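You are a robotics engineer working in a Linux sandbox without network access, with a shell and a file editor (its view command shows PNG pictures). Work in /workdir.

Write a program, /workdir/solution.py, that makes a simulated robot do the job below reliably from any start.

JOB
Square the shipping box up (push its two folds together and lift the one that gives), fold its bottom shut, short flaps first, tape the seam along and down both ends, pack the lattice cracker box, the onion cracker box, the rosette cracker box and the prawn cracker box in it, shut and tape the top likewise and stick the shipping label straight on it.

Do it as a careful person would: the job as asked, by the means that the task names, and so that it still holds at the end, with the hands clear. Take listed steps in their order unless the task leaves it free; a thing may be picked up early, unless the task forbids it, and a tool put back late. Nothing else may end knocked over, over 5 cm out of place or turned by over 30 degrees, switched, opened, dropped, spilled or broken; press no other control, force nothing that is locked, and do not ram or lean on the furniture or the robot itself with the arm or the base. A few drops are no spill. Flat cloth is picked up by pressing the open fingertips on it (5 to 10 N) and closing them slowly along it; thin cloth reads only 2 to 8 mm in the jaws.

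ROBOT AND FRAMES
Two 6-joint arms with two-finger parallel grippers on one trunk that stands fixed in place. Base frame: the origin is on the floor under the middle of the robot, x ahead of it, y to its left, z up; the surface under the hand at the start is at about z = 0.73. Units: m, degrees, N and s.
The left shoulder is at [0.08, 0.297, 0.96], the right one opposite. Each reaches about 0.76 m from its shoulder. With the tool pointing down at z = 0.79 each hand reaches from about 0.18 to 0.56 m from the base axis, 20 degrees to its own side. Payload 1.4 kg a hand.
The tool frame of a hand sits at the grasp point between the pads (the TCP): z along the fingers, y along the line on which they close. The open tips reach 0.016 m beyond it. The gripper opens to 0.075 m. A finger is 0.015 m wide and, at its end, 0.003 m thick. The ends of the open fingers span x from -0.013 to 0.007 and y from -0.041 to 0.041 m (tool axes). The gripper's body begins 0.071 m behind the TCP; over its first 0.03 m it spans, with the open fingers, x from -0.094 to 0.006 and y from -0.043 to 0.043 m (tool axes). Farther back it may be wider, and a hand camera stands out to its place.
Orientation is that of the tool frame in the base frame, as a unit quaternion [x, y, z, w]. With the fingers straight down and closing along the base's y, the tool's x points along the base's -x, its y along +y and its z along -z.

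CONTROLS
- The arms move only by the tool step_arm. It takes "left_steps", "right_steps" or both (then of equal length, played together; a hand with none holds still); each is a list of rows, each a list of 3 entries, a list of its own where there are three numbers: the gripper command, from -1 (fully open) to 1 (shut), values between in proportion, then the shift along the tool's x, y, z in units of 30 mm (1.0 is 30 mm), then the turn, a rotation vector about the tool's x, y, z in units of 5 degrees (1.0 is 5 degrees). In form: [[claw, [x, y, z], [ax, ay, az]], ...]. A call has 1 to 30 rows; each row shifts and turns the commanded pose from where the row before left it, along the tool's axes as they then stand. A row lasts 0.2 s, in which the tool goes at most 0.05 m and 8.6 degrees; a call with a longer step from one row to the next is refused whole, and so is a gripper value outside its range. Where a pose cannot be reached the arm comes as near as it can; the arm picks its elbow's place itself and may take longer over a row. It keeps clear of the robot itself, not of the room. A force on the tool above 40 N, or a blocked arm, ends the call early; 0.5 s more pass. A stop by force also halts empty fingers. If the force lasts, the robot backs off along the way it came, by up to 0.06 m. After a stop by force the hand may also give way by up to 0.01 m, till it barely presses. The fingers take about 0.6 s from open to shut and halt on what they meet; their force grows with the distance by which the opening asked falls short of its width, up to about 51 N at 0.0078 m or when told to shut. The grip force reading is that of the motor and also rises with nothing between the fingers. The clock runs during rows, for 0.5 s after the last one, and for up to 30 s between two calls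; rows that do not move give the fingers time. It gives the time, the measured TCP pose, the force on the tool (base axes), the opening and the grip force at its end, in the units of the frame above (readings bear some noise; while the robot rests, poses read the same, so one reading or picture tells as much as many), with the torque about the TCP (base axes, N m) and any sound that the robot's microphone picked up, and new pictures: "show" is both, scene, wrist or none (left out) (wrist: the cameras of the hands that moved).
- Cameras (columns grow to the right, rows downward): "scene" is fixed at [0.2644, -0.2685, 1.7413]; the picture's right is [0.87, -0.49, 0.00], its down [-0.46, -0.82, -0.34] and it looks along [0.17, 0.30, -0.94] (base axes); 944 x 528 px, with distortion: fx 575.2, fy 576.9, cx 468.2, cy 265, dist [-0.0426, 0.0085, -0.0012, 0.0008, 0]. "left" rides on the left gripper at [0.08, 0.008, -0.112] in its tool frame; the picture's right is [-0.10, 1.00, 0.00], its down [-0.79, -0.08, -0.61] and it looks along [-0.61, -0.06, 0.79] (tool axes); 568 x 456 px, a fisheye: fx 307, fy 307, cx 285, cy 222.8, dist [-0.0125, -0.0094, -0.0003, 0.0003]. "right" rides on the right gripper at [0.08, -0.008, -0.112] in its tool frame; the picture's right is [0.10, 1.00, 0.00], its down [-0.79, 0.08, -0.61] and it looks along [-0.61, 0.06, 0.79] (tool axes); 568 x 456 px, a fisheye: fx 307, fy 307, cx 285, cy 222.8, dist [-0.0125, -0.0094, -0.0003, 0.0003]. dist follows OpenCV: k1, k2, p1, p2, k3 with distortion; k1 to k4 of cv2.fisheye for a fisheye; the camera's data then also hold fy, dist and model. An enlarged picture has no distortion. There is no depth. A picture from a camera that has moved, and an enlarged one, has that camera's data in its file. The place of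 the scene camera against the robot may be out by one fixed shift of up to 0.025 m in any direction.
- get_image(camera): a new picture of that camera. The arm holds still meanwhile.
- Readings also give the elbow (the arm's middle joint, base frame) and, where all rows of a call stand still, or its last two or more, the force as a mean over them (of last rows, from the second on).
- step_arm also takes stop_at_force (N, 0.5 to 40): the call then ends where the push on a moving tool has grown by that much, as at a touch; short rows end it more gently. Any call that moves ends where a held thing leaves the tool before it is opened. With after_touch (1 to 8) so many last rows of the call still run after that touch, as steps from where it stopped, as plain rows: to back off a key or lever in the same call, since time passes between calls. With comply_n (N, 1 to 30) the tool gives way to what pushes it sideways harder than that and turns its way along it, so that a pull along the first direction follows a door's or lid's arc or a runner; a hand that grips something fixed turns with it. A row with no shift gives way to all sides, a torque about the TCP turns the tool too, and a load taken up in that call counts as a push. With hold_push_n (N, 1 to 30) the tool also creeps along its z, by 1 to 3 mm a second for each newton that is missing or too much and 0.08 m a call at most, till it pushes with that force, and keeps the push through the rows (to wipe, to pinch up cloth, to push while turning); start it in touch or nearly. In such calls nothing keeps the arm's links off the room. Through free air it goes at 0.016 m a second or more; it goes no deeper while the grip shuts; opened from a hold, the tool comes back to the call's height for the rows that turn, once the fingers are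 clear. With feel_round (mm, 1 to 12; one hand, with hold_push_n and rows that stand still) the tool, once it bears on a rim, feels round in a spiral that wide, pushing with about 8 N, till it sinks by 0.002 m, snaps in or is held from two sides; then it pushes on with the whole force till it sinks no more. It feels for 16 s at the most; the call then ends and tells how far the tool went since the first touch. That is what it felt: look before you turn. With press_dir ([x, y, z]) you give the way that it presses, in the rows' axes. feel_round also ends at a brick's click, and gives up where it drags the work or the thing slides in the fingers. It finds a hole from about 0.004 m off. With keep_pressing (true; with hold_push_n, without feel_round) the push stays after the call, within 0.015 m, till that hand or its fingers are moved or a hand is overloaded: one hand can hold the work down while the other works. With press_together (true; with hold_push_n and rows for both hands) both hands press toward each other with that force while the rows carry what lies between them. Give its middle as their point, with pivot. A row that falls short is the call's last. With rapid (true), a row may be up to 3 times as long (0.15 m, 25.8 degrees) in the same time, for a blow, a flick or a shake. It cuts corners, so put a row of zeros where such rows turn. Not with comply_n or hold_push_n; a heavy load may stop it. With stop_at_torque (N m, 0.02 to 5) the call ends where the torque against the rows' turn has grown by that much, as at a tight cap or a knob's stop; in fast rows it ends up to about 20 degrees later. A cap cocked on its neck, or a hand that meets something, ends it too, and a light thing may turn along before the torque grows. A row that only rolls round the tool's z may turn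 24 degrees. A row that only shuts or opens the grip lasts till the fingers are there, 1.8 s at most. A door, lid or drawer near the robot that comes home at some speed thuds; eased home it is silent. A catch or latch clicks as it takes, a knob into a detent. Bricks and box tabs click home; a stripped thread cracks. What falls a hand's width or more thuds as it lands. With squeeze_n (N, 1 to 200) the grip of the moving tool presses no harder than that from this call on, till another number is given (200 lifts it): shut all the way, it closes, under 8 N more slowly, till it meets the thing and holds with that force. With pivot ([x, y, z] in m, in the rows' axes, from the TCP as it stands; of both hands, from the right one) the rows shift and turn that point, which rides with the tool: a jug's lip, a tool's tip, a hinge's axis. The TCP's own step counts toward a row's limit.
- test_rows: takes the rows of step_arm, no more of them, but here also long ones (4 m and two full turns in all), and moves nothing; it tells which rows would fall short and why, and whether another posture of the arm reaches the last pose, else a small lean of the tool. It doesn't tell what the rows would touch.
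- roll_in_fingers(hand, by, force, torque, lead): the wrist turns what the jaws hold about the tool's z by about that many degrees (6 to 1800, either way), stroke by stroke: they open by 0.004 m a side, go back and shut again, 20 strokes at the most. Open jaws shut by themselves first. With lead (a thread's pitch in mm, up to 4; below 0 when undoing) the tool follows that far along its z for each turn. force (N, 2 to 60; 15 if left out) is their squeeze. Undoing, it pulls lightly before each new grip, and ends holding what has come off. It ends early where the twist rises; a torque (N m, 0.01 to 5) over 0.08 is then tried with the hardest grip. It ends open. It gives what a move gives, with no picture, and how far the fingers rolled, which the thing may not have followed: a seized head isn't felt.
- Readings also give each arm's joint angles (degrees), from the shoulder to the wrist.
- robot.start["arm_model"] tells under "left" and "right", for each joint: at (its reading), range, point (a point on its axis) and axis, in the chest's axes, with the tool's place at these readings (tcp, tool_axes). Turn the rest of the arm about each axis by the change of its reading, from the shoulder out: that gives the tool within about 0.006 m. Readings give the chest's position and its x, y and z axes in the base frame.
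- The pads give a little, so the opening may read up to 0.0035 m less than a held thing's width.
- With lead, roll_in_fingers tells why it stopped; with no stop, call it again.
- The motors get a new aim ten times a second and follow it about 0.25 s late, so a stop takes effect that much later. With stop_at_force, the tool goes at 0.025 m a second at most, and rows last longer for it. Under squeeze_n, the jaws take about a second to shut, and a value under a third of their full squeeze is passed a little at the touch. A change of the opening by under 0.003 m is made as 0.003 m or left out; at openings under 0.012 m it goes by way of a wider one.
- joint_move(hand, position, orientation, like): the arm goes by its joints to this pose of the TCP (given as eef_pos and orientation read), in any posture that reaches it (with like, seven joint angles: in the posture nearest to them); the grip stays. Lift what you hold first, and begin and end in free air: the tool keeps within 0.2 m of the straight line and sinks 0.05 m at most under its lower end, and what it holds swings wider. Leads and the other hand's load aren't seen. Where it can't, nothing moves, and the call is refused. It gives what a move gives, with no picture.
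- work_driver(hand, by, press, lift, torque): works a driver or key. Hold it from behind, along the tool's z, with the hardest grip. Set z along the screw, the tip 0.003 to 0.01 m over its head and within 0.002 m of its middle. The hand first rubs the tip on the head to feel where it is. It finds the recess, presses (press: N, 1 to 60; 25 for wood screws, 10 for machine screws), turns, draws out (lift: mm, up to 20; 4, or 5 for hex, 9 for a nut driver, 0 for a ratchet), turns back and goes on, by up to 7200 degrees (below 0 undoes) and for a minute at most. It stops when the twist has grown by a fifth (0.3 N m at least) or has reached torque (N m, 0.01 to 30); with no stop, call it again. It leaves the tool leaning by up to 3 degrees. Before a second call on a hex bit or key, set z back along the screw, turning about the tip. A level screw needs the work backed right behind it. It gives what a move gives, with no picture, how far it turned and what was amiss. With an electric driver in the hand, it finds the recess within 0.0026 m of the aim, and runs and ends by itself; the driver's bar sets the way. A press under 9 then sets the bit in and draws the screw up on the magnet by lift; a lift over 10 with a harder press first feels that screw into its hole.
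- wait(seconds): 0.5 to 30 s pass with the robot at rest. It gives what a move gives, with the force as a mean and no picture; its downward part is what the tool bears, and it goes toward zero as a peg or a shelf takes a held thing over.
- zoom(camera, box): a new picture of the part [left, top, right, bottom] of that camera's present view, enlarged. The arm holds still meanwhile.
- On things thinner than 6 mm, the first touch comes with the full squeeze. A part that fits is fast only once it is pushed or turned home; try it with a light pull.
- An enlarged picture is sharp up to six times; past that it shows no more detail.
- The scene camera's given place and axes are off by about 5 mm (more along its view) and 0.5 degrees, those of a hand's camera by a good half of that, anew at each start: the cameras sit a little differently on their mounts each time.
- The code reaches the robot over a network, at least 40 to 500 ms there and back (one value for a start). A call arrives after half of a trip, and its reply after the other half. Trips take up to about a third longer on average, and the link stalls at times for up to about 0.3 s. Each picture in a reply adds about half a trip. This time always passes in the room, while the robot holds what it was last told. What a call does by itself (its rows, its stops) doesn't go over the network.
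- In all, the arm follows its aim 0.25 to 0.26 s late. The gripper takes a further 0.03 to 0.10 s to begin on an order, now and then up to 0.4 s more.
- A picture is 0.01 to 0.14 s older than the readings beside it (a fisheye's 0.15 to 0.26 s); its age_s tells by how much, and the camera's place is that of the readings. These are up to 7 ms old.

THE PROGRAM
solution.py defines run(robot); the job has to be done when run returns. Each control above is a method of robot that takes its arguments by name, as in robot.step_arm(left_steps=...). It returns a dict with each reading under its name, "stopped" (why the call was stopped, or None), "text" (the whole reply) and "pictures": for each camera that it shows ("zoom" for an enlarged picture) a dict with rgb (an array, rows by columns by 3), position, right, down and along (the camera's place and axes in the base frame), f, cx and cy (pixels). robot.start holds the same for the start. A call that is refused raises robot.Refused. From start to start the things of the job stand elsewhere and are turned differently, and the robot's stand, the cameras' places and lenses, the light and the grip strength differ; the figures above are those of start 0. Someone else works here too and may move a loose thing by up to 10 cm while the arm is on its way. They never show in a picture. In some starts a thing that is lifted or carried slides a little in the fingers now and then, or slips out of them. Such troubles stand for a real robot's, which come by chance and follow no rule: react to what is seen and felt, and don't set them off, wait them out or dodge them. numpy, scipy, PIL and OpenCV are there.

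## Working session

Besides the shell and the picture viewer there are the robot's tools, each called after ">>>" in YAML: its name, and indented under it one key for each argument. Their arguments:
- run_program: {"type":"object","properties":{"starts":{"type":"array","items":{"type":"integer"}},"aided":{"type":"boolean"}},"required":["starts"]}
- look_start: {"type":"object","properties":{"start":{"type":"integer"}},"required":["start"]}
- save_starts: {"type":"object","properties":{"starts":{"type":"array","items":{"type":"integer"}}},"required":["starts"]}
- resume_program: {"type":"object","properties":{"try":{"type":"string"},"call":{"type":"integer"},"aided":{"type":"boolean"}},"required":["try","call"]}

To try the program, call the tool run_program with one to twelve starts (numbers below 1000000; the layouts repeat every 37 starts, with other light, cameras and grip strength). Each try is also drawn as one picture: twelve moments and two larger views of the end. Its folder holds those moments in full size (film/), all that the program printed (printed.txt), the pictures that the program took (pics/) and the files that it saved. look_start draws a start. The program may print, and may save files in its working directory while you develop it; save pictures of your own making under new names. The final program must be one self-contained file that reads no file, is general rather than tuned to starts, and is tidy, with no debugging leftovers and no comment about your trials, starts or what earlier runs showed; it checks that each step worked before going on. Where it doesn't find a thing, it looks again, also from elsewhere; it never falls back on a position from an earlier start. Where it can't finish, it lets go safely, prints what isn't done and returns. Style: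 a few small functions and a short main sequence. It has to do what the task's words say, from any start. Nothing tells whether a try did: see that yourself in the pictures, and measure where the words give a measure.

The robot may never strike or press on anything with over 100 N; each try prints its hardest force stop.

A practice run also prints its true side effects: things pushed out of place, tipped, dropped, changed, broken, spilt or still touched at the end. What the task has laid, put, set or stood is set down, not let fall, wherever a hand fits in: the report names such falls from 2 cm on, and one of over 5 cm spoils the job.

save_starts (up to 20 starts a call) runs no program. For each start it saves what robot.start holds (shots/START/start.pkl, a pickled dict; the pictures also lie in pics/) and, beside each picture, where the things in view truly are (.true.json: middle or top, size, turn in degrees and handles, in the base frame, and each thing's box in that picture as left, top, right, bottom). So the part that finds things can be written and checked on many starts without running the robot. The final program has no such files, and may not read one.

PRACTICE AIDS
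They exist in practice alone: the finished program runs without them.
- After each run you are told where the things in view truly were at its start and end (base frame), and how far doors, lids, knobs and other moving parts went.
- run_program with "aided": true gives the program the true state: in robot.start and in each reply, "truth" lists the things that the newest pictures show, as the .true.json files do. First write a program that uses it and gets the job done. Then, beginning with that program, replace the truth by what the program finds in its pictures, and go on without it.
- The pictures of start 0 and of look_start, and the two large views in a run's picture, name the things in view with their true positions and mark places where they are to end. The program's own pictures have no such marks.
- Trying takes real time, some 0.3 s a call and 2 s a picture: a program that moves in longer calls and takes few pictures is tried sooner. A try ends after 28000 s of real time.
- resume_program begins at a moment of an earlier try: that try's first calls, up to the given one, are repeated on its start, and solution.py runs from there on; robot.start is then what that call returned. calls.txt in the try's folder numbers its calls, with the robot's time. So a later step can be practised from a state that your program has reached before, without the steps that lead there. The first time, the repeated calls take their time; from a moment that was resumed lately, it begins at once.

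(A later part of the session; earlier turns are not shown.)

```bash
cd /workdir; cat src/g_fold.py src/h_tape.py src/i_flip.py
```

```text
# ---------------------------------------------------------------- folding

BEFORE_PUSH = level((-0.005, -0.018, -4), 0)
LID_POINTS = grid((-0.085, 0, 0.085), (-0.06, 0.06), [LID - 0.002])


def short_flap_station(box, first):
    """The short flaps are folded beginning with the arm first."""
    second = box.rig.other(first)
    goals = [(second, near_grip(40 if first.side < 0 else 90)(second.side)), (first, end_grip(first.side))] + [(box.rig.left, end_grip(1, angle)) for angle in (0, 58)]
    for arm in box.rig.arms:
        goals += [(arm, on_short_flap(arm.side, 0)), (arm, (on_short_flap(arm.side, 60), 4 * arm.side * X - 6 * Z))]
    goals += [(arm, (on_short_flap(arm.side, 165), -4 * arm.side * X)) for arm in box.rig.arms if arm.side > 0 or arm is first]
    z = STANDING if first.side < 0 else UPRIGHT
    return Station(box.scene, z, (0.45, -0.08, -85), range(-21, 22, 7), goals)


def bend_short_flap(box, arm, aside):
    """Bends a short flap far down into the box, so that it springs back to level; returns whether it did.

    The push is made aside, by the wall that is held, since it would otherwise shear the box and jam the flap.
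    """
    rig, (other, wall, _), side = box.rig, box.grip, arm.side
    B, e, this = box.wall(wall), side * X, np.arange(4) == (LEFT if side > 0 else RIGHT)
    held = inverse(B) @ other.pose

    def on(angle):
        return on_short_flap(side, angle, aside)

    def push(angle, tries):
        force = np.interp(angle, (0, 20, 60, 80), (1, 4, 4, 2)) * spin(1, side * angle) @ e
        rig.settle({arm: (on(angle), force), other: (held, -force * X)}, B, tries, slack=0.025)

    def bent(angle):
        return dict(upper=np.where(this, angle, box.upper))

    def look(angle, or_else, unlikely=()):
        vars(box).update(bent(angle), shear=89, T=B)
        box.look(0.012, 5, np.where(this, 15, 4), [or_else], unlikely)

    box.scene.transit(arm, B @ shifted(on(0), -(0.035 + 0.12 * toward(box.shear)[0]) * e), 0.062)
    rig.go({arm: shifted(on(0), -0.02 * e)}, B, speed=0.012)
    for angle in (0, 12, 22, 32):
        push(angle, 2)
    look(28, dict(bent(13), shear=107, T=B @ skew(107, -wall)))
    if box.shear > 99 and box.empty:
        rig.go({arm: shifted(on(0), -0.07 * e), other: held}, B, speed=0.015)
        box.shear, box.T = 72, B @ skew(72, -wall)
        return False
    for angle, tries in ((45, 3), (60, 1), (80, 1)):
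        push(angle, tries)
    rig.go({arm: [on(110), (on(140), -2 * e), (on(166), -4 * e)], other: [held, (held, 2 * e), (held, 4 * e)]}, B, speed=0.012)
    for _ in range(5):
        deep = shifted(on(166), (inverse(B) @ other.pose - held)[:3, 3] * [1, 1, 0])
        if (inverse(B) @ arm.pose - deep)[:3, 3] @ e < 0.002:
            break
        rig.go({arm: (deep, -4 * e), other: (held, 4 * e)}, B, 1, 0.03)
    rig.go({arm: [on(140), on(110), on(80), on(50), shifted(on(30), -0.03 * e + 0.025 * Z)], other: held}, B, speed=0.02)
    look(90, bent(150), [bent(15), bent(45)])
    box.upper = np.minimum(box.upper, 90)
    return box.upper[this] > 70


def fold_short_flap(box, arm, asides):
    done = box.upper[LEFT if arm.side > 0 else RIGHT] > 78
    check(done or any(bend_short_flap(box, arm, aside) for aside in asides), "a short flap would not stay down")


def trap_short_flap(box):
    """Holds the right flap down on the load while the far flap swings over it."""
    rig, (left, right), B = box.rig, box.rig.arms, box.T
    held = inverse(B) @ left.pose @ inverse(end_grip(1))
    box.scene.transit(right, B @ shifted(holding_short_flap(0), 0.04 * X), 0)
    for angle in (0, 15, 30, 45, 60, 80, 97):
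        rig.settle({right: holding_short_flap(angle), left: held @ end_grip(1)}, B)
    for angle in (20, 40, 60):
        rig.settle({right: holding_short_flap(97), left: held @ end_grip(1, angle)}, B)
    rig.go({right: [holding_short_flap(80), holding_short_flap(50), shifted(holding_short_flap(30), (0.05, 0, 0.01))]}, B, speed=0.015)
    box.upper[[RIGHT, FAR]] = 86, 58


def fold_short_flaps(box):
    """Each short flap is pushed against a hold on the long flap that keeps the box square."""
    empty = box.empty
    first, second = box.rig.arms[::-1] if empty else box.rig.arms
    grip = near_grip(box.shear)
    box.take(second, -1, grip)
    box.bend(grip, -8)
    goal = short_flap_station(box, first).best()[0]
    box.scene.watch(first, goal)
    box.carry(goal @ skew(box.shear, 1), 0.025 if box.shear < 60 else 0.006)
    box.look()
    if box.shear < 60:
        square(box)
    fold_short_flap(box, first, (-0.028, -0.021, -0.035) if empty else (-0.022,) * 3)
    box.take(first, 1, end_grip)
    box.leave(second)
    box.bend(end_grip, 0)
    if empty:
        fold_short_flap(box, second, (0, 0, 0))
        box.take(second, 1, end_grip)
        box.leave(first)
        box.bend(end_grip, 58)
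    else:
        trap_short_flap(box)
    box.look()
    check(box.upper[[LEFT, RIGHT]].min() > 75 and box.upper[FAR] > 40, "the short flaps are not under the far flap")
    box.hold(box.rig.left, 1)


def taping_station(box, z):
    left, right = box.rig.arms
    gunner = holding(copy.copy(right), "gun", TAPING_GRIP)
    goals = [(left, BEFORE_PUSH @ end_grip(1, 58)), (left, end_grip(1, 28)), (right, BEFORE_PUSH @ on_near_flap(0)),
             (right, (on_near_flap(90), -11 * Z)), (left, on_far_flap(15, 0.06)), (left, (on_far_flap(88, 0.044), -10 * Z)),
             (left, (on_lid(0), -14 * Z))]
    goals += [(gunner, (rolling(x, height, tilt) @ TAPING_GRIP, np.array(force))) for x, height, tilt, force in (
        (0.145, -0.055, LEAD, (0, 0, 0)), (0.145, 0.03, LEAD, (0, 0, 0)), (0, 0.012, 0, (0, 0, -7)), (-0.09, 0.012, 50, (0, 0, -5)),
        (-0.15, -0.055, 50, (0, 0, 0)), (-0.125, -0.055, 32, (4, 0, 0)))]
    goals += [] if z == STANDING else [(left, laying(1)[:, None]), (right, on_label(0.025, 0))]
    return Station(box.scene, z, (0.47, -0.12, -40), range(-24, 19, 6), goals)


def lift_off(box, arm, away):
    """Takes a pressing hand off the lid: first its force, then straight up, then away."""
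    T = inverse(box.T) @ arm.pose
    box.rig.go({arm: [T, raised(T, 0.03), shifted(T, away)]}, box.T, speed=0.015)


def press_seam(box, stages):
    """Brings the left hand's two fingers down on the long flaps; a stage is the far flap's angle and the jaws' width."""
    rig, left, B = box.rig, box.rig.left, box.T
    box.scene.transit(left, B @ raised(on_far_flap(*stages[0]), 0.045), stages[0][1])
    for angle, width in (*stages, (80, 0.044)):
        left.jaws = width
        rig.settle({left: on_far_flap(angle, width)}, B, slack=0.027)
    rig.settle({left: (on_far_flap(88, 0.044), -10 * Z)}, B, learn=0.5, touching=[left])
    box.upper = np.full(4, 90.)


def fold_near_flap(box, goal):
    """Turns the box by its far flap and folds the near flap, which pushes the box on a little."""
    scene, rig, (left, right) = box.scene, box.rig, box.rig.arms
    if not box.grip:
        box.take(left, 1, end_grip)
        box.bend(end_grip, 58)
    scene.watch(right, goal)
    box.carry(goal @ BEFORE_PUSH, 0.003)
    box.look()
    B = box.T
    held = inverse(B) @ left.pose @ inverse(end_grip(1, 58))
    scene.transit(right, B @ shifted(on_near_flap(0), -0.035 * Y), 0.06)
    for near, far in ((0, 58), (15, 58), (28, 52), (42, 40), (56, 28), (72, 28), (88, 28)):
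        force, give = min(7, near / 2) * spin(0, -near) @ Y, np.interp(near, (0, 28, 42, 72), (0, 0.013, 0.013, 0)) * Y
        rig.settle({right: (shifted(on_near_flap(near), give), force), left: (held @ end_grip(1, far), -force[1] * Y)}, B, 4, 0.004, slack=0.03)
        check(left.width > 0.001, "the far flap slipped out of the left hand")
    rig.settle({right: (on_near_flap(90), -11 * Z)}, B, learn=0.7, touching=[right])
    box.leave(left)
    box.upper[[NEAR, FAR]] = 88, 27
    shift = box.look(bend=(2, 2, 8, 8), unlikely=[dict(upper=np.array([90, 90, 5, 30.]))])
    check(box.upper[NEAR] > 70 and shift < 0.055, "the near flap did not go down")


def fold_long_flaps(box):
    """Ends with the left hand pressing on both; they may be held down already by a piece of tape."""
    station = taping_station(box, STANDING if box.empty else UPRIGHT)
    if box.upper.min() > 80:
        slide(box, station, LID_POINTS)
        press_seam(box, [(64, 0.044)])
    else:
        fold_near_flap(box, station.best()[0])
        press_seam(box, ((15, 0.06), (32, 0.06), (48, 0.05), (64, 0.044)))
        lift_off(box, box.rig.right, (0, -0.06, 0.07))
    box.look(bend=(1, 1, 8, 8), unlikely=[dict(upper=np.array([90, 90, 45, 90.]))])
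    check(box.upper.min() > 80, "the long flaps are not held down")


# ---------------------------------------------------------------- taping

class Strip:
    """One strip of tape, rolled up the right end, along the seam and down the left end.

    x and z are where the roller is, with heights counted from the lid as the roller feels it, and y is where it finds the seam.
    """

    def __init__(self, box):
        self.box, self.rig, self.B, (self.left, self.right) = box, box.rig, box.T, box.rig.arms
        lean = np.clip(difference(TAPING_GRIP, self.right.grip)[1], -3, 3)
        self.grip = pose(ROLLER, spin(1, lean)) @ pose(-ROLLER) @ self.right.grip
        self.x = self.y = self.z = 0.

    def roll(self, x, z, tilt, push=(0, 0, 0), y=0., learn=0.5, speed=0.015, lid=None):
        """Moves the roller, and the left hand if it has a goal on the lid."""
        goals = {self.right: (rolling(x, z, tilt, self.y + y) @ self.grip, np.array(push)), **({self.left: lid} if lid else {})}
        self.rig.go(goals, self.B, learn, touching=[arm for arm in goals if goals[arm][1].any()], speed=speed)
        self.x, _, self.z = place(inverse(self.B) @ self.right.pose, self.right.tip) - LID * Z

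    def hover(self, x, z, tilt, y=0.):
        self.rig.settle({self.right: rolling(x, z, tilt, self.y + y) @ self.grip}, self.B, 4, 0.004, 0.7, 0.015)

    def lay(self, way, push, lid=None):
        """Rolls along a way until the tape is heard to run; if it is not, the roller is off the seam and tries either side."""
        self.rig.heard = ""
        for y in (0, 0.011, -0.011, 0.02, -0.02):
            for x, z, tilt in way + way[-1:] * (1 + (y != 0)):
                self.roll(x, z, tilt, push, y, lid=lid)
                if "rip" in self.rig.heard:
                    self.y += 0.8 * y
                    return
        raise Trouble("the tape does not run")

    def up_right_end(self):
        self.hover(0.085, 0.025, LEAD, -0.055)
        self.roll(0.085, 0.008, LEAD, -4 * Z, -0.055, speed=0.006)
        self.B = raised(self.B, self.z - 0.012)
        self.roll(0.1, 0.03, LEAD, y=-0.04)
        self.hover(0.14, 0.02, LEAD)
        self.hover(0.14, -0.048, LEAD)
        self.lay([(0.122, -0.054, LEAD), (0.122, -0.04, LEAD)], -4.5 * X)
        self.roll(0.122, -0.027, LEAD, -4.5 * X)
        if self.z < -0.02:
            self.lay([(0.122, -0.008, LEAD)], -4.5 * X)
        edge = self.x
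        self.roll(edge + 0.016, -0.01, LEAD)
        self.roll(edge + 0.016, 0.024, LEAD)
        self.hover(edge - 0.021, 0.022, LEAD)
        self.lay([(edge - 0.021, 0.012, 0), (edge - 0.038, 0.012, 0)], -7 * Z)

    def along_seam(self):
        """The left hand gives up the seam once the tape holds it, and then keeps the box from sliding."""
        box, rig, left = self.box, self.rig, self.left
        for x in (0.06, 0.037, 0.012):
            self.lay([(x, 0.012, 0)], -7 * Z)
        lift_off(box, left, (-0.04, 0.08, 0.06))
        box.scene.transit(left, box.T @ backed(on_lid(0.04), 0.03), 0)
        for x, tilt in ((-0.015, 15), (-0.045, 32), (-0.075, 48)):
            self.lay([(x, 0.012, tilt)], -7 * Z)
        rig.settle({left: on_lid(0.025)}, box.T)
        rig.go({left: (on_lid(0.002), -14 * Z)}, box.T, 0.5, touching=[left], speed=0.008)
        self.roll(-0.09, 0.012, 50, -6 * Z)
        self.B = raised(self.B, self.z - 0.012)
        for x in np.arange(-0.1, -0.16, -0.01):
            self.roll(x, 0.012, 50, -6 * Z, learn=0.2)
            if self.z < 0.004:
                break
        self.hover(self.x - 0.008, -0.012, 50)

    def down_left_end(self):
        """Ends by tipping the gun until its blade parts the tape."""
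        lid = (on_lid(0.002), -14 * Z - 3 * X)
        self.roll(self.x + 0.012, -0.012, 50, 4.5 * X, lid=lid)
        if self.z > -0.02:
            self.lay([(self.x, -0.031, 50)], 4.5 * X, lid)
        self.rig.heard = ""
        for z in (-0.047, -0.056):
            if "rip" not in self.rig.heard:
                self.roll(self.x, z, 50, 4.5 * X, lid=lid)
        for tilt in (42, 33, 25):
            if "snap" not in self.rig.heard.split("rip")[-1]:
                self.roll(self.x, -0.05, tilt, 4 * X)
        self.roll(self.x - 0.035, -0.05, 35, lid=(on_lid(0.002), -8 * Z))


def take_gun(box):
    """Takes the gun up and brings it over the box; one that sits badly in the hand is set down and taken anew."""
    scene, right = box.scene, box.rig.right
    for _ in range(8):
        if readiness(scene, "gun")[1] < 3:
            clear_away(scene, "gun")
        elif take(scene, right, "gun", GUN_GRIP):
            regard_gun(scene)
            scene.transit(right, box.T @ rolling(0.1, 0.06, LEAD, -0.05) @ TAPING_GRIP, speed=0.025)
            if still_held(scene, right, "gun"):
                if regard_gun(scene) and apart(right.grip, TAPING_GRIP) < 0.035:
                    return
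                put(scene, right, "gun", scene.aside["gun"])
    raise Trouble("the tape gun could not be taken up")


def tape_seam(box):
    """Lays a strip on the seam that the left hand holds shut."""
    scene, rig, (left, right) = box.scene, box.rig, box.rig.arms
    take_gun(box)
    strip = Strip(box)
    try:
        strip.up_right_end()
        strip.along_seam()
        strip.down_left_end()
    finally:
        T = shifted(inverse(box.T) @ right.pose, 0.015 * np.sign(strip.x) * (strip.z < 0) * X)
        rig.go({right: [T, raised(T, 0.05 - strip.z)]}, box.T, speed=0.015)
    lift_off(box, left, (-0.03, 0.03, 0.05))
    scene.watch(left, box.T)
    put(scene, right, "gun", scene.aside["gun"])
    scene.watch(right, box.T)
    box.look(0.03, 1, 3, unlikely=[dict(upper=np.array([90, 90, 53, 53.]))])
    check(box.upper.min() > 80, "the tape does not hold the seam")
    box.taped = True


# ---------------------------------------------------------------- turning over

TURNED = pose((-0.024, 0, UPRIGHT - STANDING))
ON_END = pose((-0.03, 0, -0.017), spin(1, -90))


def turning_station(box):
    goals = [(arm, shifted(clamps(arm.side)[[0, 3, 7]], gap * arm.side * Y)) for arm in box.rig.arms for gap in (-0.015, 0.03)]
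    return Station(box.scene, STANDING, (0.42, -0.12, -15), range(-18, 19, 6), goals, grid((-0.17, 0, 0.15), (-0.08, 0, 0.08), [0]))


def roll_over(box):
    """Lifts the box between two fingertips, rolls it over its right end and sets it down on its bottom."""
    scene, rig = box.scene, box.rig
    slide(box, turning_station(box), LID_POINTS)
    ways = {}
    for arm in rig.arms:
        T = clamps(arm.side)
        score = [arm.ease(box.T, goal, scene.blocks("box"), 0, TABLE) for goal in ((T, -9 * arm.side * Y), shifted(T[[0, -1]], 0.03 * arm.side * Y))]
        ways[arm] = T[:, np.vstack(score).min(0).argmax()]

    def hands(stage, gap=0., force=0.):
        return {arm: (shifted(way[stage], gap * arm.side * Y), -force * arm.side * Y) for arm, way in ways.items()}

    for _ in range(3):
        for arm, (T, _) in hands(0, 0.035).items():
            scene.transit(arm, box.T @ T, 0)
        if box.look(0.015, 1, 1) < 0.02:
            break
    rig.settle(hands(0, 0.015), box.T)
    rig.go(hands(0, 0, 3), box.T, 0.6, touching=rig.arms, speed=0.008)
    for stage in range(8):
        rig.go(hands(stage, 0, 9), box.T, 0.6, touching=rig.arms, speed=0.012, turn=5)
        if length(rig.left.pose[:3, 3] - rig.right.pose[:3, 3]) < 0.17:
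            break
    rig.go(hands(stage), box.T, speed=0.01)
    rig.go(hands(stage, 0.035), box.T, speed=0.015)
    others = [dict(BOTTOM_UP, T=box.T), dict(T=box.T @ ON_END)]
    others += [dict(T=level(spot_of(box.T) + (0, 0, turn), 0) @ RESTS[2]) for turn in (0, 180)]
    vars(box).update(TOP_UP, T=box.T @ TURNED)
    for arm in rig.arms:
        scene.watch(arm, box.T)
    box.look(0.03, 1, 2, others)


def turn_over(box):
    """Ends with the box carried by a flap, which also rights it if it lies, to where it is packed."""
    if box.empty:
        roll_over(box)
    check(not box.empty, "the box did not turn over")
    goal, blocks = packing_station(box).best()[0], box.scene.blocks("box")

    def ease(plan):
        T, arm, wall = plan
        return arm.ease(np.array([blend(T, goal, share) for share in (0, 0.5, 1)]), flap_grip(arm.side, 0, wall), blocks).min()

    box.T, arm, wall = max(itertools.product([box.T] + [box.T @ HALF_TURN] * (not box.packed), box.rig.arms, (-1, 1)), key=ease)
    box.take(arm, wall, lambda side, angle: flap_grip(side, angle, wall))
    box.carry(goal, 0.03 if box.lying else 0.006)
    box.leave(arm)
    box.scene.watch(box.rig.right, goal)
    box.look(0.02, 1)
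```

```bash
cd /workdir; cat src/e_poses.py src/e_things.py src/x_main.py
```

```text
# ---------------------------------------------------------------- hand poses in the box's frame
# Side 1 is the left hand and the left end of the box, side -1 the right.

FLAT, STANDING, UPRIGHT = THINGS["flat"][1], 0.861, 0.786
LID = 0.055
LEAD = -4


def inward(side):
    return 90 - 90 * side


def flap_grip(side, angle=0., wall=-1, along=0.065, pitch=40):
    """A grip on the near (-1) or far (1) upper flap, by the end on this side."""
    hinge = pose((0, 0.082 * wall, 0.051), spin(0, wall * angle))
    return hinge @ pose((-side * along, 0, 0.06), down(inward(side), pitch))


def near_grip(shear):
    """Grips on the near flap that keep clear of the short flap, which stands close behind it in a sheared box."""
    along = np.clip(0.085 - 0.038 / np.tan(np.radians(min(shear, 80))), -0.02, 0.065)
    return lambda side, angle=0.: flap_grip(side, angle, -1, along)


def end_grip(side, angle=0.):
    """A grip on the very end of the far flap, which leaves the box's top free."""
    return flap_grip(side, angle, 1, 0.097, 74)


def on_flap(heading, angle, reach, aside, lean, tilt=0.):
    """Fingertips on the outside of the upper flap that folds toward the heading."""
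    hinge = (-0.11, 0, 0.047) if heading % 180 == 0 else (-0.082, 0, 0.051)
    point = spin(2, heading) @ (hinge + spin(1, angle) @ [-0.002, 0, reach])
    return tip_at(point + aside, spin(0, tilt) @ down(heading, lean), np.interp(angle, (30, 90), (SLANTED_EDGE, STRAIGHT_EDGE)))


def on_short_flap(side, angle, aside=0.):
    """Two fingertips, which take a short flap down into the box."""
    stages = (0, 45, 80, 100, 140, 165)
    reach, y, lean, tilt = (np.interp(angle, stages, values) for values in (
        (0.062, 0.067, 0.063, 0.061, 0.058, 0.058), (aside, 0.6 * aside, 0, 0.004, 0.012, 0.012),
        (28, 36, 38, 38, 24, 10), (12, 12, 7, 7, 12, 12)))
    return on_flap(inward(side), angle, reach, y * Y, lean, tilt)


def holding_short_flap(angle):
    """The right hand's shut fingers, which keep to the near half of their flap."""
    reach, y, lean = (np.interp(angle, (0, 45, 60, 95), values) for values in (
        (0.062, 0.067, 0.065, 0.054), (0, 0, -0.009, -0.02), (30, 38, 40, 48)))
    return on_flap(180, angle, reach, y * Y, lean)


def on_near_flap(angle):
    reach, x, lean = (np.interp(angle, (0, 50, 85), values) for values in ((0.062, 0.065, 0.056), (0.01, 0.01, 0.04), (22, 38, 40)))
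    return on_flap(90, angle, reach, x * X, lean)


def on_far_flap(angle, width):
    """The left hand's far finger on the far flap; its other finger comes down on the near flap."""
    reach = np.interp(angle, (30, 90), (0.064, 0.06)) * toward(angle)
    return tip_at((-0.055, 0.082 - reach[1] - width / 2, 0.053 + reach[0]), down(0, 45), 0.003)


def on_right_wall(shear):
    return tip_at((0.112, -0.08, 0.022) + 0.125 * toward(shear), down(172, 60), SLANTED_EDGE)


def on_lid(z):
    """The left hand flat on the far flap, out of the tape gun's way."""
    return tip_at((-0.02, 0.058, LID + z), down(-55, 72), STRAIGHT_EDGE)


def rolling(x, z, tilt, y=0.):
    """The gun's frame with its roller at x, y and z over the lid, and the handle leading to the left by tilt."""
    R = spin(1, -tilt) @ np.array([[0, 1, 0], [0, 0, -1], [-1, 0, 0]])
    return pose(np.array([x, y, LID + z]) - R @ ROLLER, R)


def in_box(x, y, z, lean=0.):
    """The left hand with a cracker box whose middle is at x, y, z."""
    return pose((x, y, z), spin(0, lean)) @ CRACKER_GRIP


def clamps(side):
    """Shut fingers on a long wall: for each stage of turning the box over, poses to choose from.

    They stand nearly square to the wall, since slanted fingertips slide on card.
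    """
    slant, roll = grid((30, 60, 90), range(-15, 106, 20)).T
    R = spin(1, slant) @ down(-76 * side, 90)
    return np.array([tip_at((-0.012, 0.084 * side, z), R @ spin(2, side * (slant - roll + 68 - turn))) for z, turn in (
        (-0.04, 0), (0.01, 15), (0.028, 45), (0.028, 75), (0.028, 105), (0.015, 135), (-0.012, 135), (-0.037, 135))])


def at_fold(side, x):
    """In the flat box's frame: shut fingers on the table beside a fold, in several slants to choose from."""
    return np.array([tip_at((-side * x, -0.01, -0.0065), spin(0, slant) @ spin(1, -side * (16 + 2 * side)) @ down(90), edge)
                     for slant, edge in ((15, STRAIGHT_EDGE), (28, STRAIGHT_EDGE), (-14, SLANTED_EDGE))])


def pressing(arm, P):
    """In the base frame: fingertips on points, leaning as their distance from the shoulder asks."""
    d = P - arm.axis
    pitch = np.interp(length(d[..., :2]), (0.3, 0.6, 0.7), (5, 35, 55))
    return tip_at(P, down(np.degrees(np.arctan2(d[..., 1], d[..., 0])), pitch), STRAIGHT_EDGE)


def flat_hand(pitch, roll):
    """Fingers that point along x and close vertically."""
    return down(0, pitch) @ spin(2, 90 * np.asarray(roll))


LIFTING_GRIP = flap_grip(1, 0, 1, 0.05, 45)
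SCOOP = [shifted(pose((0, 0.082, 0.131), spin(0, -33)) @ pose((0, -0.082, -0.131)) @ LIFTING_GRIP, d)
         for d in ((0, 0.008, 0.032), (0, 0, 0), (0, 0.005, 0), (-0.03, 0.12, -0.03))]
CRACKER_GRIP = pose((0.018, 0, 0.003), down(0, 43))
GUN_GRIP, TAPING_GRIP = pose((0.042, 0, -0.004), down(180, np.array([-7, -10])))


# ---------------------------------------------------------------- the tape gun and the cracker boxes

def from_above(places, z, ends, pitches):
    """Grips across a thing's y."""
    x, end, pitch = grid(places, ends, pitches).T
    return pose(np.c_[x, 0 * x, z + 0 * x], down(end, pitch))


LOOSE = ("gun",) + CRACKERS
HANDLE_GRIPS = np.vstack([from_above([0.025], -0.004, [0], range(10, 51, 10)), from_above([0.03], -0.004, [180], range(-30, 31, 10))])
CRACKER_GRIPS = from_above((-0.022, 0, 0.022), 0.003, (0, 180), range(-30, 61, 10))
NOSE_GRIPS = pose(ROLLER + 0.008 * Z, down(*grid((-30, 150), range(-20, 41, 10)).T))
GUN_STEPS = grid(*[np.arange(-0.16, 0.17, 0.02)] * 2, range(-60, 61, 15))
PACKING_GRIPS = np.array([CRACKER_GRIP, HALF_TURN @ CRACKER_GRIP])
SLANTS = grid((0, -11, 11, -22, 22), (0, -6, 6), (0, -11, 11))


def holding(arm, name, grip):
    """Notes that the arm holds a thing by this grip."""
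    T, arm.grip = inverse(grip), grip
    if name == "gun":
        arm.carry([[*place(T, HUB), 0.055], [*place(T, ROLLER), 0.022], [*place(T, -0.05 * X), 0.02]], 5, place(T, 0.11 * X), place(T, ROLLER), name)
    else:
        arm.carry([[*place(T, x * X), 0.03] for x in (-0.025, 0.025)], 0.5, name=name)
    return arm


def hovering(T):
    return raised(backed(T, 0.035), 0.04)


def handling(scene, arm, name, T):
    """How easily the open hand gets to poses at a thing."""
    arm, blocks = copy.copy(arm), scene.blocks(name)
    arm.carry(None)
    return np.minimum(np.minimum(*(arm.ease(pose(), P, blocks, 0.07, TABLE - 0.014) for P in (T, hovering(T)))), 8)


def slanted(scene, arm, name, T, grips):
    """For each grip on a thing in frame T, the easiest slant of it, which the jaws straighten as they shut, and its score."""
    R = spin(2, SLANTS[:, 2]) @ spin(0, SLANTS[:, 0]) @ spin(1, SLANTS[:, 1])
    poses = pose(grips[:, None, :3, 3], R @ grips[:, None, :3, :3])
    score = handling(scene, arm, name, T @ poses) - np.abs(SLANTS) @ [1 / 6, 1 / 8, 1 / 4]
    return poses[np.arange(len(grips)), score.argmax(1)], score.max(1)


def on_edge(scene, name):
    return scene.form[name][1] > THINGS[name][1] + 0.002


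def readiness(scene, name):
    """The easiest of the grips by which a thing is used, and its score."""
    arm, grips = (scene.rig.right, GUN_GRIP[None]) if name == "gun" else (scene.rig.left, PACKING_GRIPS)
    score = slanted(scene, arm, name, scene.at[name], grips)[1] - 99 * on_edge(scene, name)
    return grips[score.argmax()], score.max()


def take(scene, arm, name, grip):
    """Takes a thing up; returns whether it lay as expected and is in the hand."""
    rig, before, form = scene.rig, scene.at[name], scene.form[name]
    slant = slanted(scene, arm, name, before, grip[None])[0][0]
    scene.transit(arm, hovering(before @ slant), OPEN)
    scene.recheck(name)
    T = scene.at[name]
    T = T @ HALF_TURN if name in CRACKERS and T[:3, 0] @ before[:3, 0] < 0 else T
    if apart(T, before) > 0.025 or scene.form[name][1] != form[1]:
        return False
    rig.settle({arm: blend(T @ slant, hovering(T @ slant), 0.7)})
    rig.settle({arm: T @ slant}, tolerance=0.003)
    rig.grip(arm, 0, 4, squeeze_n=200 if name == "gun" else 25)
    if abs(arm.width - (0.022 if name == "gun" else 2 * form[3][1] - 0.001)) > 0.007:
        rig.grip(arm, OPEN)
        rig.go({arm: hovering(arm.pose)})
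        scene.recheck(name)
        return False
    found = (inverse(T) @ arm.pose)[:3] * [[1], [0], [1]]
    holding(arm, name, pose(found[:, 3], frame(found[:, 2], found[:, 0])))
    scene.aside[name] = scene.at.pop(name)
    rig.go({arm: hovering(T @ slant)}, speed=0.015)
    return still_held(scene, arm, name)


def still_held(scene, arm, name):
    """Whether a thing is still in the hand; if it has slipped out, it is looked for."""
    if arm.width > 0.012:
        return True
    arm.carry(None)
    scene.rig.grip(arm, OPEN, 1)
    scene.seek(name)
    return False


def regard_gun(scene):
    """Finds by the right hand's camera how the gun sits in the fingers, in which it sags; returns whether it showed."""
    right, (faces, colours) = scene.rig.right, THINGS["gun"][0]
    pads = pose(right.grip[:3, 3])
    right.carry(None)

    def grip(x):
        return nudged(pads, x) @ inverse(pads) @ right.grip

    fit = Fit(lambda x: moved(right.pose @ inverse(grip(x)), faces), colours, np.zeros(6), (1, 6, 1, 0.005, 0.001, 0.002),
              [scene.view(right, (0.2, 0.001))], 0.015, 0.004)
    holding(right, "gun", grip(fit.x * (fit.share > 0.5)))
    return fit.share > 0.5


def put(scene, arm, name, T):
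    """Sets the thing in the hand down in frame T."""
    if name == "gun" and arm.side < 0:
        regard_gun(scene)
    rig, goal = scene.rig, T @ slanted(scene, arm, name, T, arm.grip[None])[0][0]
    scene.transit(arm, hovering(goal), speed=0.025)
    rig.settle({arm: blend(goal, hovering(goal), 0.4)}, tries=1)
    if still_held(scene, arm, name):
        rig.go({arm: (raised(goal, -0.004), -2 * Z)}, learn=0.5, touching=[arm], speed=0.006)
        arm.carry(None)
        rig.go({arm: raised(goal, -0.002)}, speed=0.006)
        rig.grip(arm, OPEN)
        rig.go({arm: hovering(arm.pose)}, speed=0.02)
        scene.at[name] = level(spot_of(T), T[2, 3])
        scene.recheck(name)


def free_frames(scene, name, z):
    """Frames in which a thing has room on its side of the table, scored by how far they are from the work and the edges."""
    if name == "gun":
        spots, outline = grid(np.arange(0, 0.6, 0.025), np.arange(-0.75, -0.35, 0.025), range(-70, 101, 10)), GUN_OUTLINE
    else:
        spots, outline = grid(np.arange(0.2, 0.7, 0.025), np.arange(0.05, 0.6, 0.025), range(0, 360, 30)), CRACKER_OUTLINE
    frames = level(spots, z)
    frames = frames[scene.room(frames, outline, (name,), -0.01) > 5]
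    P = place(frames, outline)
    inside = -block_gap(P, 0, (scene.at["table"], TABLE_TOP)).max(1)
    return frames, 60 * np.minimum(length(P[..., :2] - [0.45, -0.1]).min(1), 0.36) + 40 * np.minimum(inside, 0.08)


def grips_on(scene, name):
    return HANDLE_GRIPS if name == "gun" else CRACKER_GRIPS[np.abs(CRACKER_GRIPS[:, 0, 3]) < scene.form[name][3][0]]


def handiest(scene, names):
    """The thing that is the easiest to get hold of."""
    return max(names, key=lambda name: max(slanted(scene, arm, name, scene.at[name], grips_on(scene, name))[1].max() for arm in scene.rig.arms))


def move(scene, name, frames, worth):
    """Moves a thing to the one of the frames that is worth most and can be reached."""
    plans, family = [], grips_on(scene, name)
    for arm in scene.rig.arms:
        here = slanted(scene, arm, name, scene.at[name], family)[1]
        for k in np.argsort(-here)[:12]:
            if here[k] > max(here.max() - 4, -12):
                there = handling(scene, arm, name, frames @ family[k]) if len(frames) > 1 else slanted(scene, arm, name, frames, family[[k]])[1]
                score = 3 * np.minimum(np.minimum(there, here[k]), 5) + here[k] / 3 + worth
                plans.append((score.max(), arm, frames[score.argmax()], family[k]))
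    check(plans, "the %s is out of reach" % name)
    _, arm, T, grip = max(plans, key=lambda plan: plan[0])
    if name in CRACKERS:
        scene.park(scene.rig.other(arm))
    if take(scene, arm, name, grip):
        put(scene, arm, name, T)
    if name in CRACKERS and arm.side < 0:
        scene.park(arm)


def handle_reach(scene, frames):
    return handling(scene, scene.rig.right, "gun", frames[:, None] @ HANDLE_GRIPS[::2]).max(1)


def next_drag(scene):
    """The gun's frames on a short, free way to where its handle can be reached, and the grip by which to pull it."""
    distance, heading = grid(np.arange(0.06, 0.25, 0.02), range(-53, 18, 10)).T
    frames = scene.at["gun"] @ pose(np.linspace(0, 1, 5)[:, None, None] * distance[:, None] * toward(heading))
    room = scene.room(frames, GUN_OUTLINE[3:], ("gun",), -0.01)
    way = frames[:, (handle_reach(scene, frames[-1]) - 15 * distance + np.minimum(room.min(0) - min(room[0, 0], 4), 0)).argmax()]
    return way, NOSE_GRIPS[handling(scene, scene.rig.right, "gun", way[:, None] @ NOSE_GRIPS).min(0).argmax()]


def drag_gun(scene):
    """Pulls the gun out by its nose, for its handle cannot be reached under the trunk."""
    rig, right = scene.rig, scene.rig.right
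    way, grip = next_drag(scene)
    scene.transit(right, hovering(way[0] @ grip), OPEN)
    if scene.recheck("gun") < 0.03:
        way = scene.at["gun"] @ inverse(way[0]) @ way
        rig.settle({right: blend(grip, hovering(grip), 0.7)}, way[0])
        rig.settle({right: grip}, way[0], tolerance=0.003)
        rig.grip(right, 0, 4, squeeze_n=25)
        rig.go({right: list(way @ grip)}, learn=0.5, speed=0.01)
        rig.go({right: right.pose})
        scene.at["gun"] = level(spot_of(right.pose @ inverse(grip)), way[0, 2, 3])
        rig.grip(right, OPEN)
        rig.go({right: hovering(right.pose)}, speed=0.02)
        scene.recheck("gun")


def clear_away(scene, name, later=None):
    """Moves a thing out of the way, to where it is easy to take up for its use in the later scene; one on edge is laid over."""
    arm, grips = (scene.rig.right, GUN_GRIP[None]) if name == "gun" else (scene.rig.left, PACKING_GRIPS)
    if name == "gun" and slanted(scene, arm, name, scene.at[name], HANDLE_GRIPS)[1].max() < 1:
        return drag_gun(scene)
    frames, score = free_frames(scene, name, THINGS[name][1])
    if not len(frames):
        return
    ready = handling(later or scene, arm, name, frames[:, None] @ grips).max(1)
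    if on_edge(scene, name):
        half = scene.form[name][3]
        R = spin(0, 60) if half[0] > half[1] else spin(1, 75)
        frames = frames @ pose((np.abs(R[2]) @ half + TABLE - THINGS[name][1]) * Z, R)
    move(scene, name, frames, np.maximum(ready, ready / 5) + score)


# ---------------------------------------------------------------- the job

def make_room(box):
    """Moves the things that are in the way of the work, or that the left hand cannot reach."""
    scene, rig = box.scene, box.rig
    stations = [opening_station(box), standing_station(box), turning_station(box), packing_station(box)]
    stations += [short_flap_station(box, arm) for arm in rig.arms] + [taping_station(box, z) for z in (STANDING, UPRIGHT)]
    for _ in range(4):
        if readiness(scene, "gun")[1] < 3:
            clear_away(scene, "gun")
    for station in stations:
        ideal, best = station.best(LOOSE)
        hindering = LOOSE if station.best()[1] < min(7, best - 2) else ()
        for name in sorted(hindering, key=lambda name: -length((scene.at[name] - ideal)[:3, 3])):
            others = tuple(other for other in hindering if other != name)
            hindering = others if station.best(others)[1] >= min(7, best - 2) else hindering
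        for name in hindering:
            clear_away(scene, name, when_packing(box))
    done = []
    while names := [name for name in awkward(when_packing(box)) if name not in done]:
        done.append(handiest(scene, names))
        clear_away(scene, done[-1], when_packing(box))


def tidy_up(box):
    """Puts the gun back, as near to where it lay as there is room."""
    scene, home = box.scene, box.scene.home["gun"]

    def nearness(frames):
        return -100 * length(place(frames, GUN_OUTLINE) - place(home, GUN_OUTLINE)).mean(-1)

    scene.park(box.rig.left)
    frames = level(spot_of(home) + GUN_STEPS, home[2, 3])
    frames = frames[scene.room(frames, GUN_OUTLINE[3:], ("gun",), 0) > 2]
    frames = frames[handle_reach(scene, frames) > 3]
    frames = frames[np.argsort(-nearness(frames))[:20]]
    for _ in range(3):
        if len(frames) and nearness(scene.at["gun"]) < nearness(frames[0]) - 2.5:
            move(scene, "gun", frames, nearness(frames))
    scene.park(box.rig.right)


def recover(box):
    """Frees both hands, and looks at the box and at what has been dropped."""
    scene, rig = box.scene, box.rig
    for arm in rig.arms:
        if arm.holds:
            rig.go({arm: [arm.pose, raised(arm.pose, 0.05)]}, speed=0.015)
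        else:
            box.leave(arm)
    for arm in rig.arms:
        if arm.holds in LOOSE:
            put(scene, arm, arm.holds, scene.aside[arm.holds])
        scene.watch(arm, box.T, None if arm.holds else OPEN)
    box.locate()
    for name in LOOSE:
        if name not in scene.at and name not in box.packed:
            scene.seek(name)


CLOSING = (fold_short_flaps, fold_long_flaps, tape_seam)
STEPS = (make_room, unfold, stand_up, *CLOSING, turn_over, pack, *CLOSING, take_label, stick_label, tidy_up, check_label)


def due(box, number):
    """The number of the step to go on with, by the look of the box, after this one has failed."""
    if STEPS[number] not in (unfold, stand_up, *CLOSING):
        return number - (STEPS[number] is pack)
    if box.lying:
        return STEPS.index(unfold if box.shear < 12 else stand_up)
    first = STEPS.index(fold_short_flaps, 0 if box.empty else STEPS.index(pack))
    return first + int(box.upper[[LEFT, RIGHT]].min() > 78 and box.shear > 75)


def work(box, number=0):
    """Does the steps from this one on, and returns those that are left undone."""
    setbacks = 0
    while number < len(STEPS) and setbacks < 8:
        if succeeds(STEPS[number], box):
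            number += 1
        elif any(succeeds(recover, box) for _ in range(3)):
            number, setbacks = due(box, number), setbacks + 1
        else:
            break
    return STEPS[number:]


def run(robot):
    scene, undone = Scene(Rig(robot)), STEPS
    if any(succeeds(Scene.survey, scene) for _ in range(2)):
        undone = work(Box(scene, scene.at.pop("flat") @ LYING, 2))
    if undone:
        print("Not done:", ", ".join(step.__name__.replace("_", " ") for step in undone))
```

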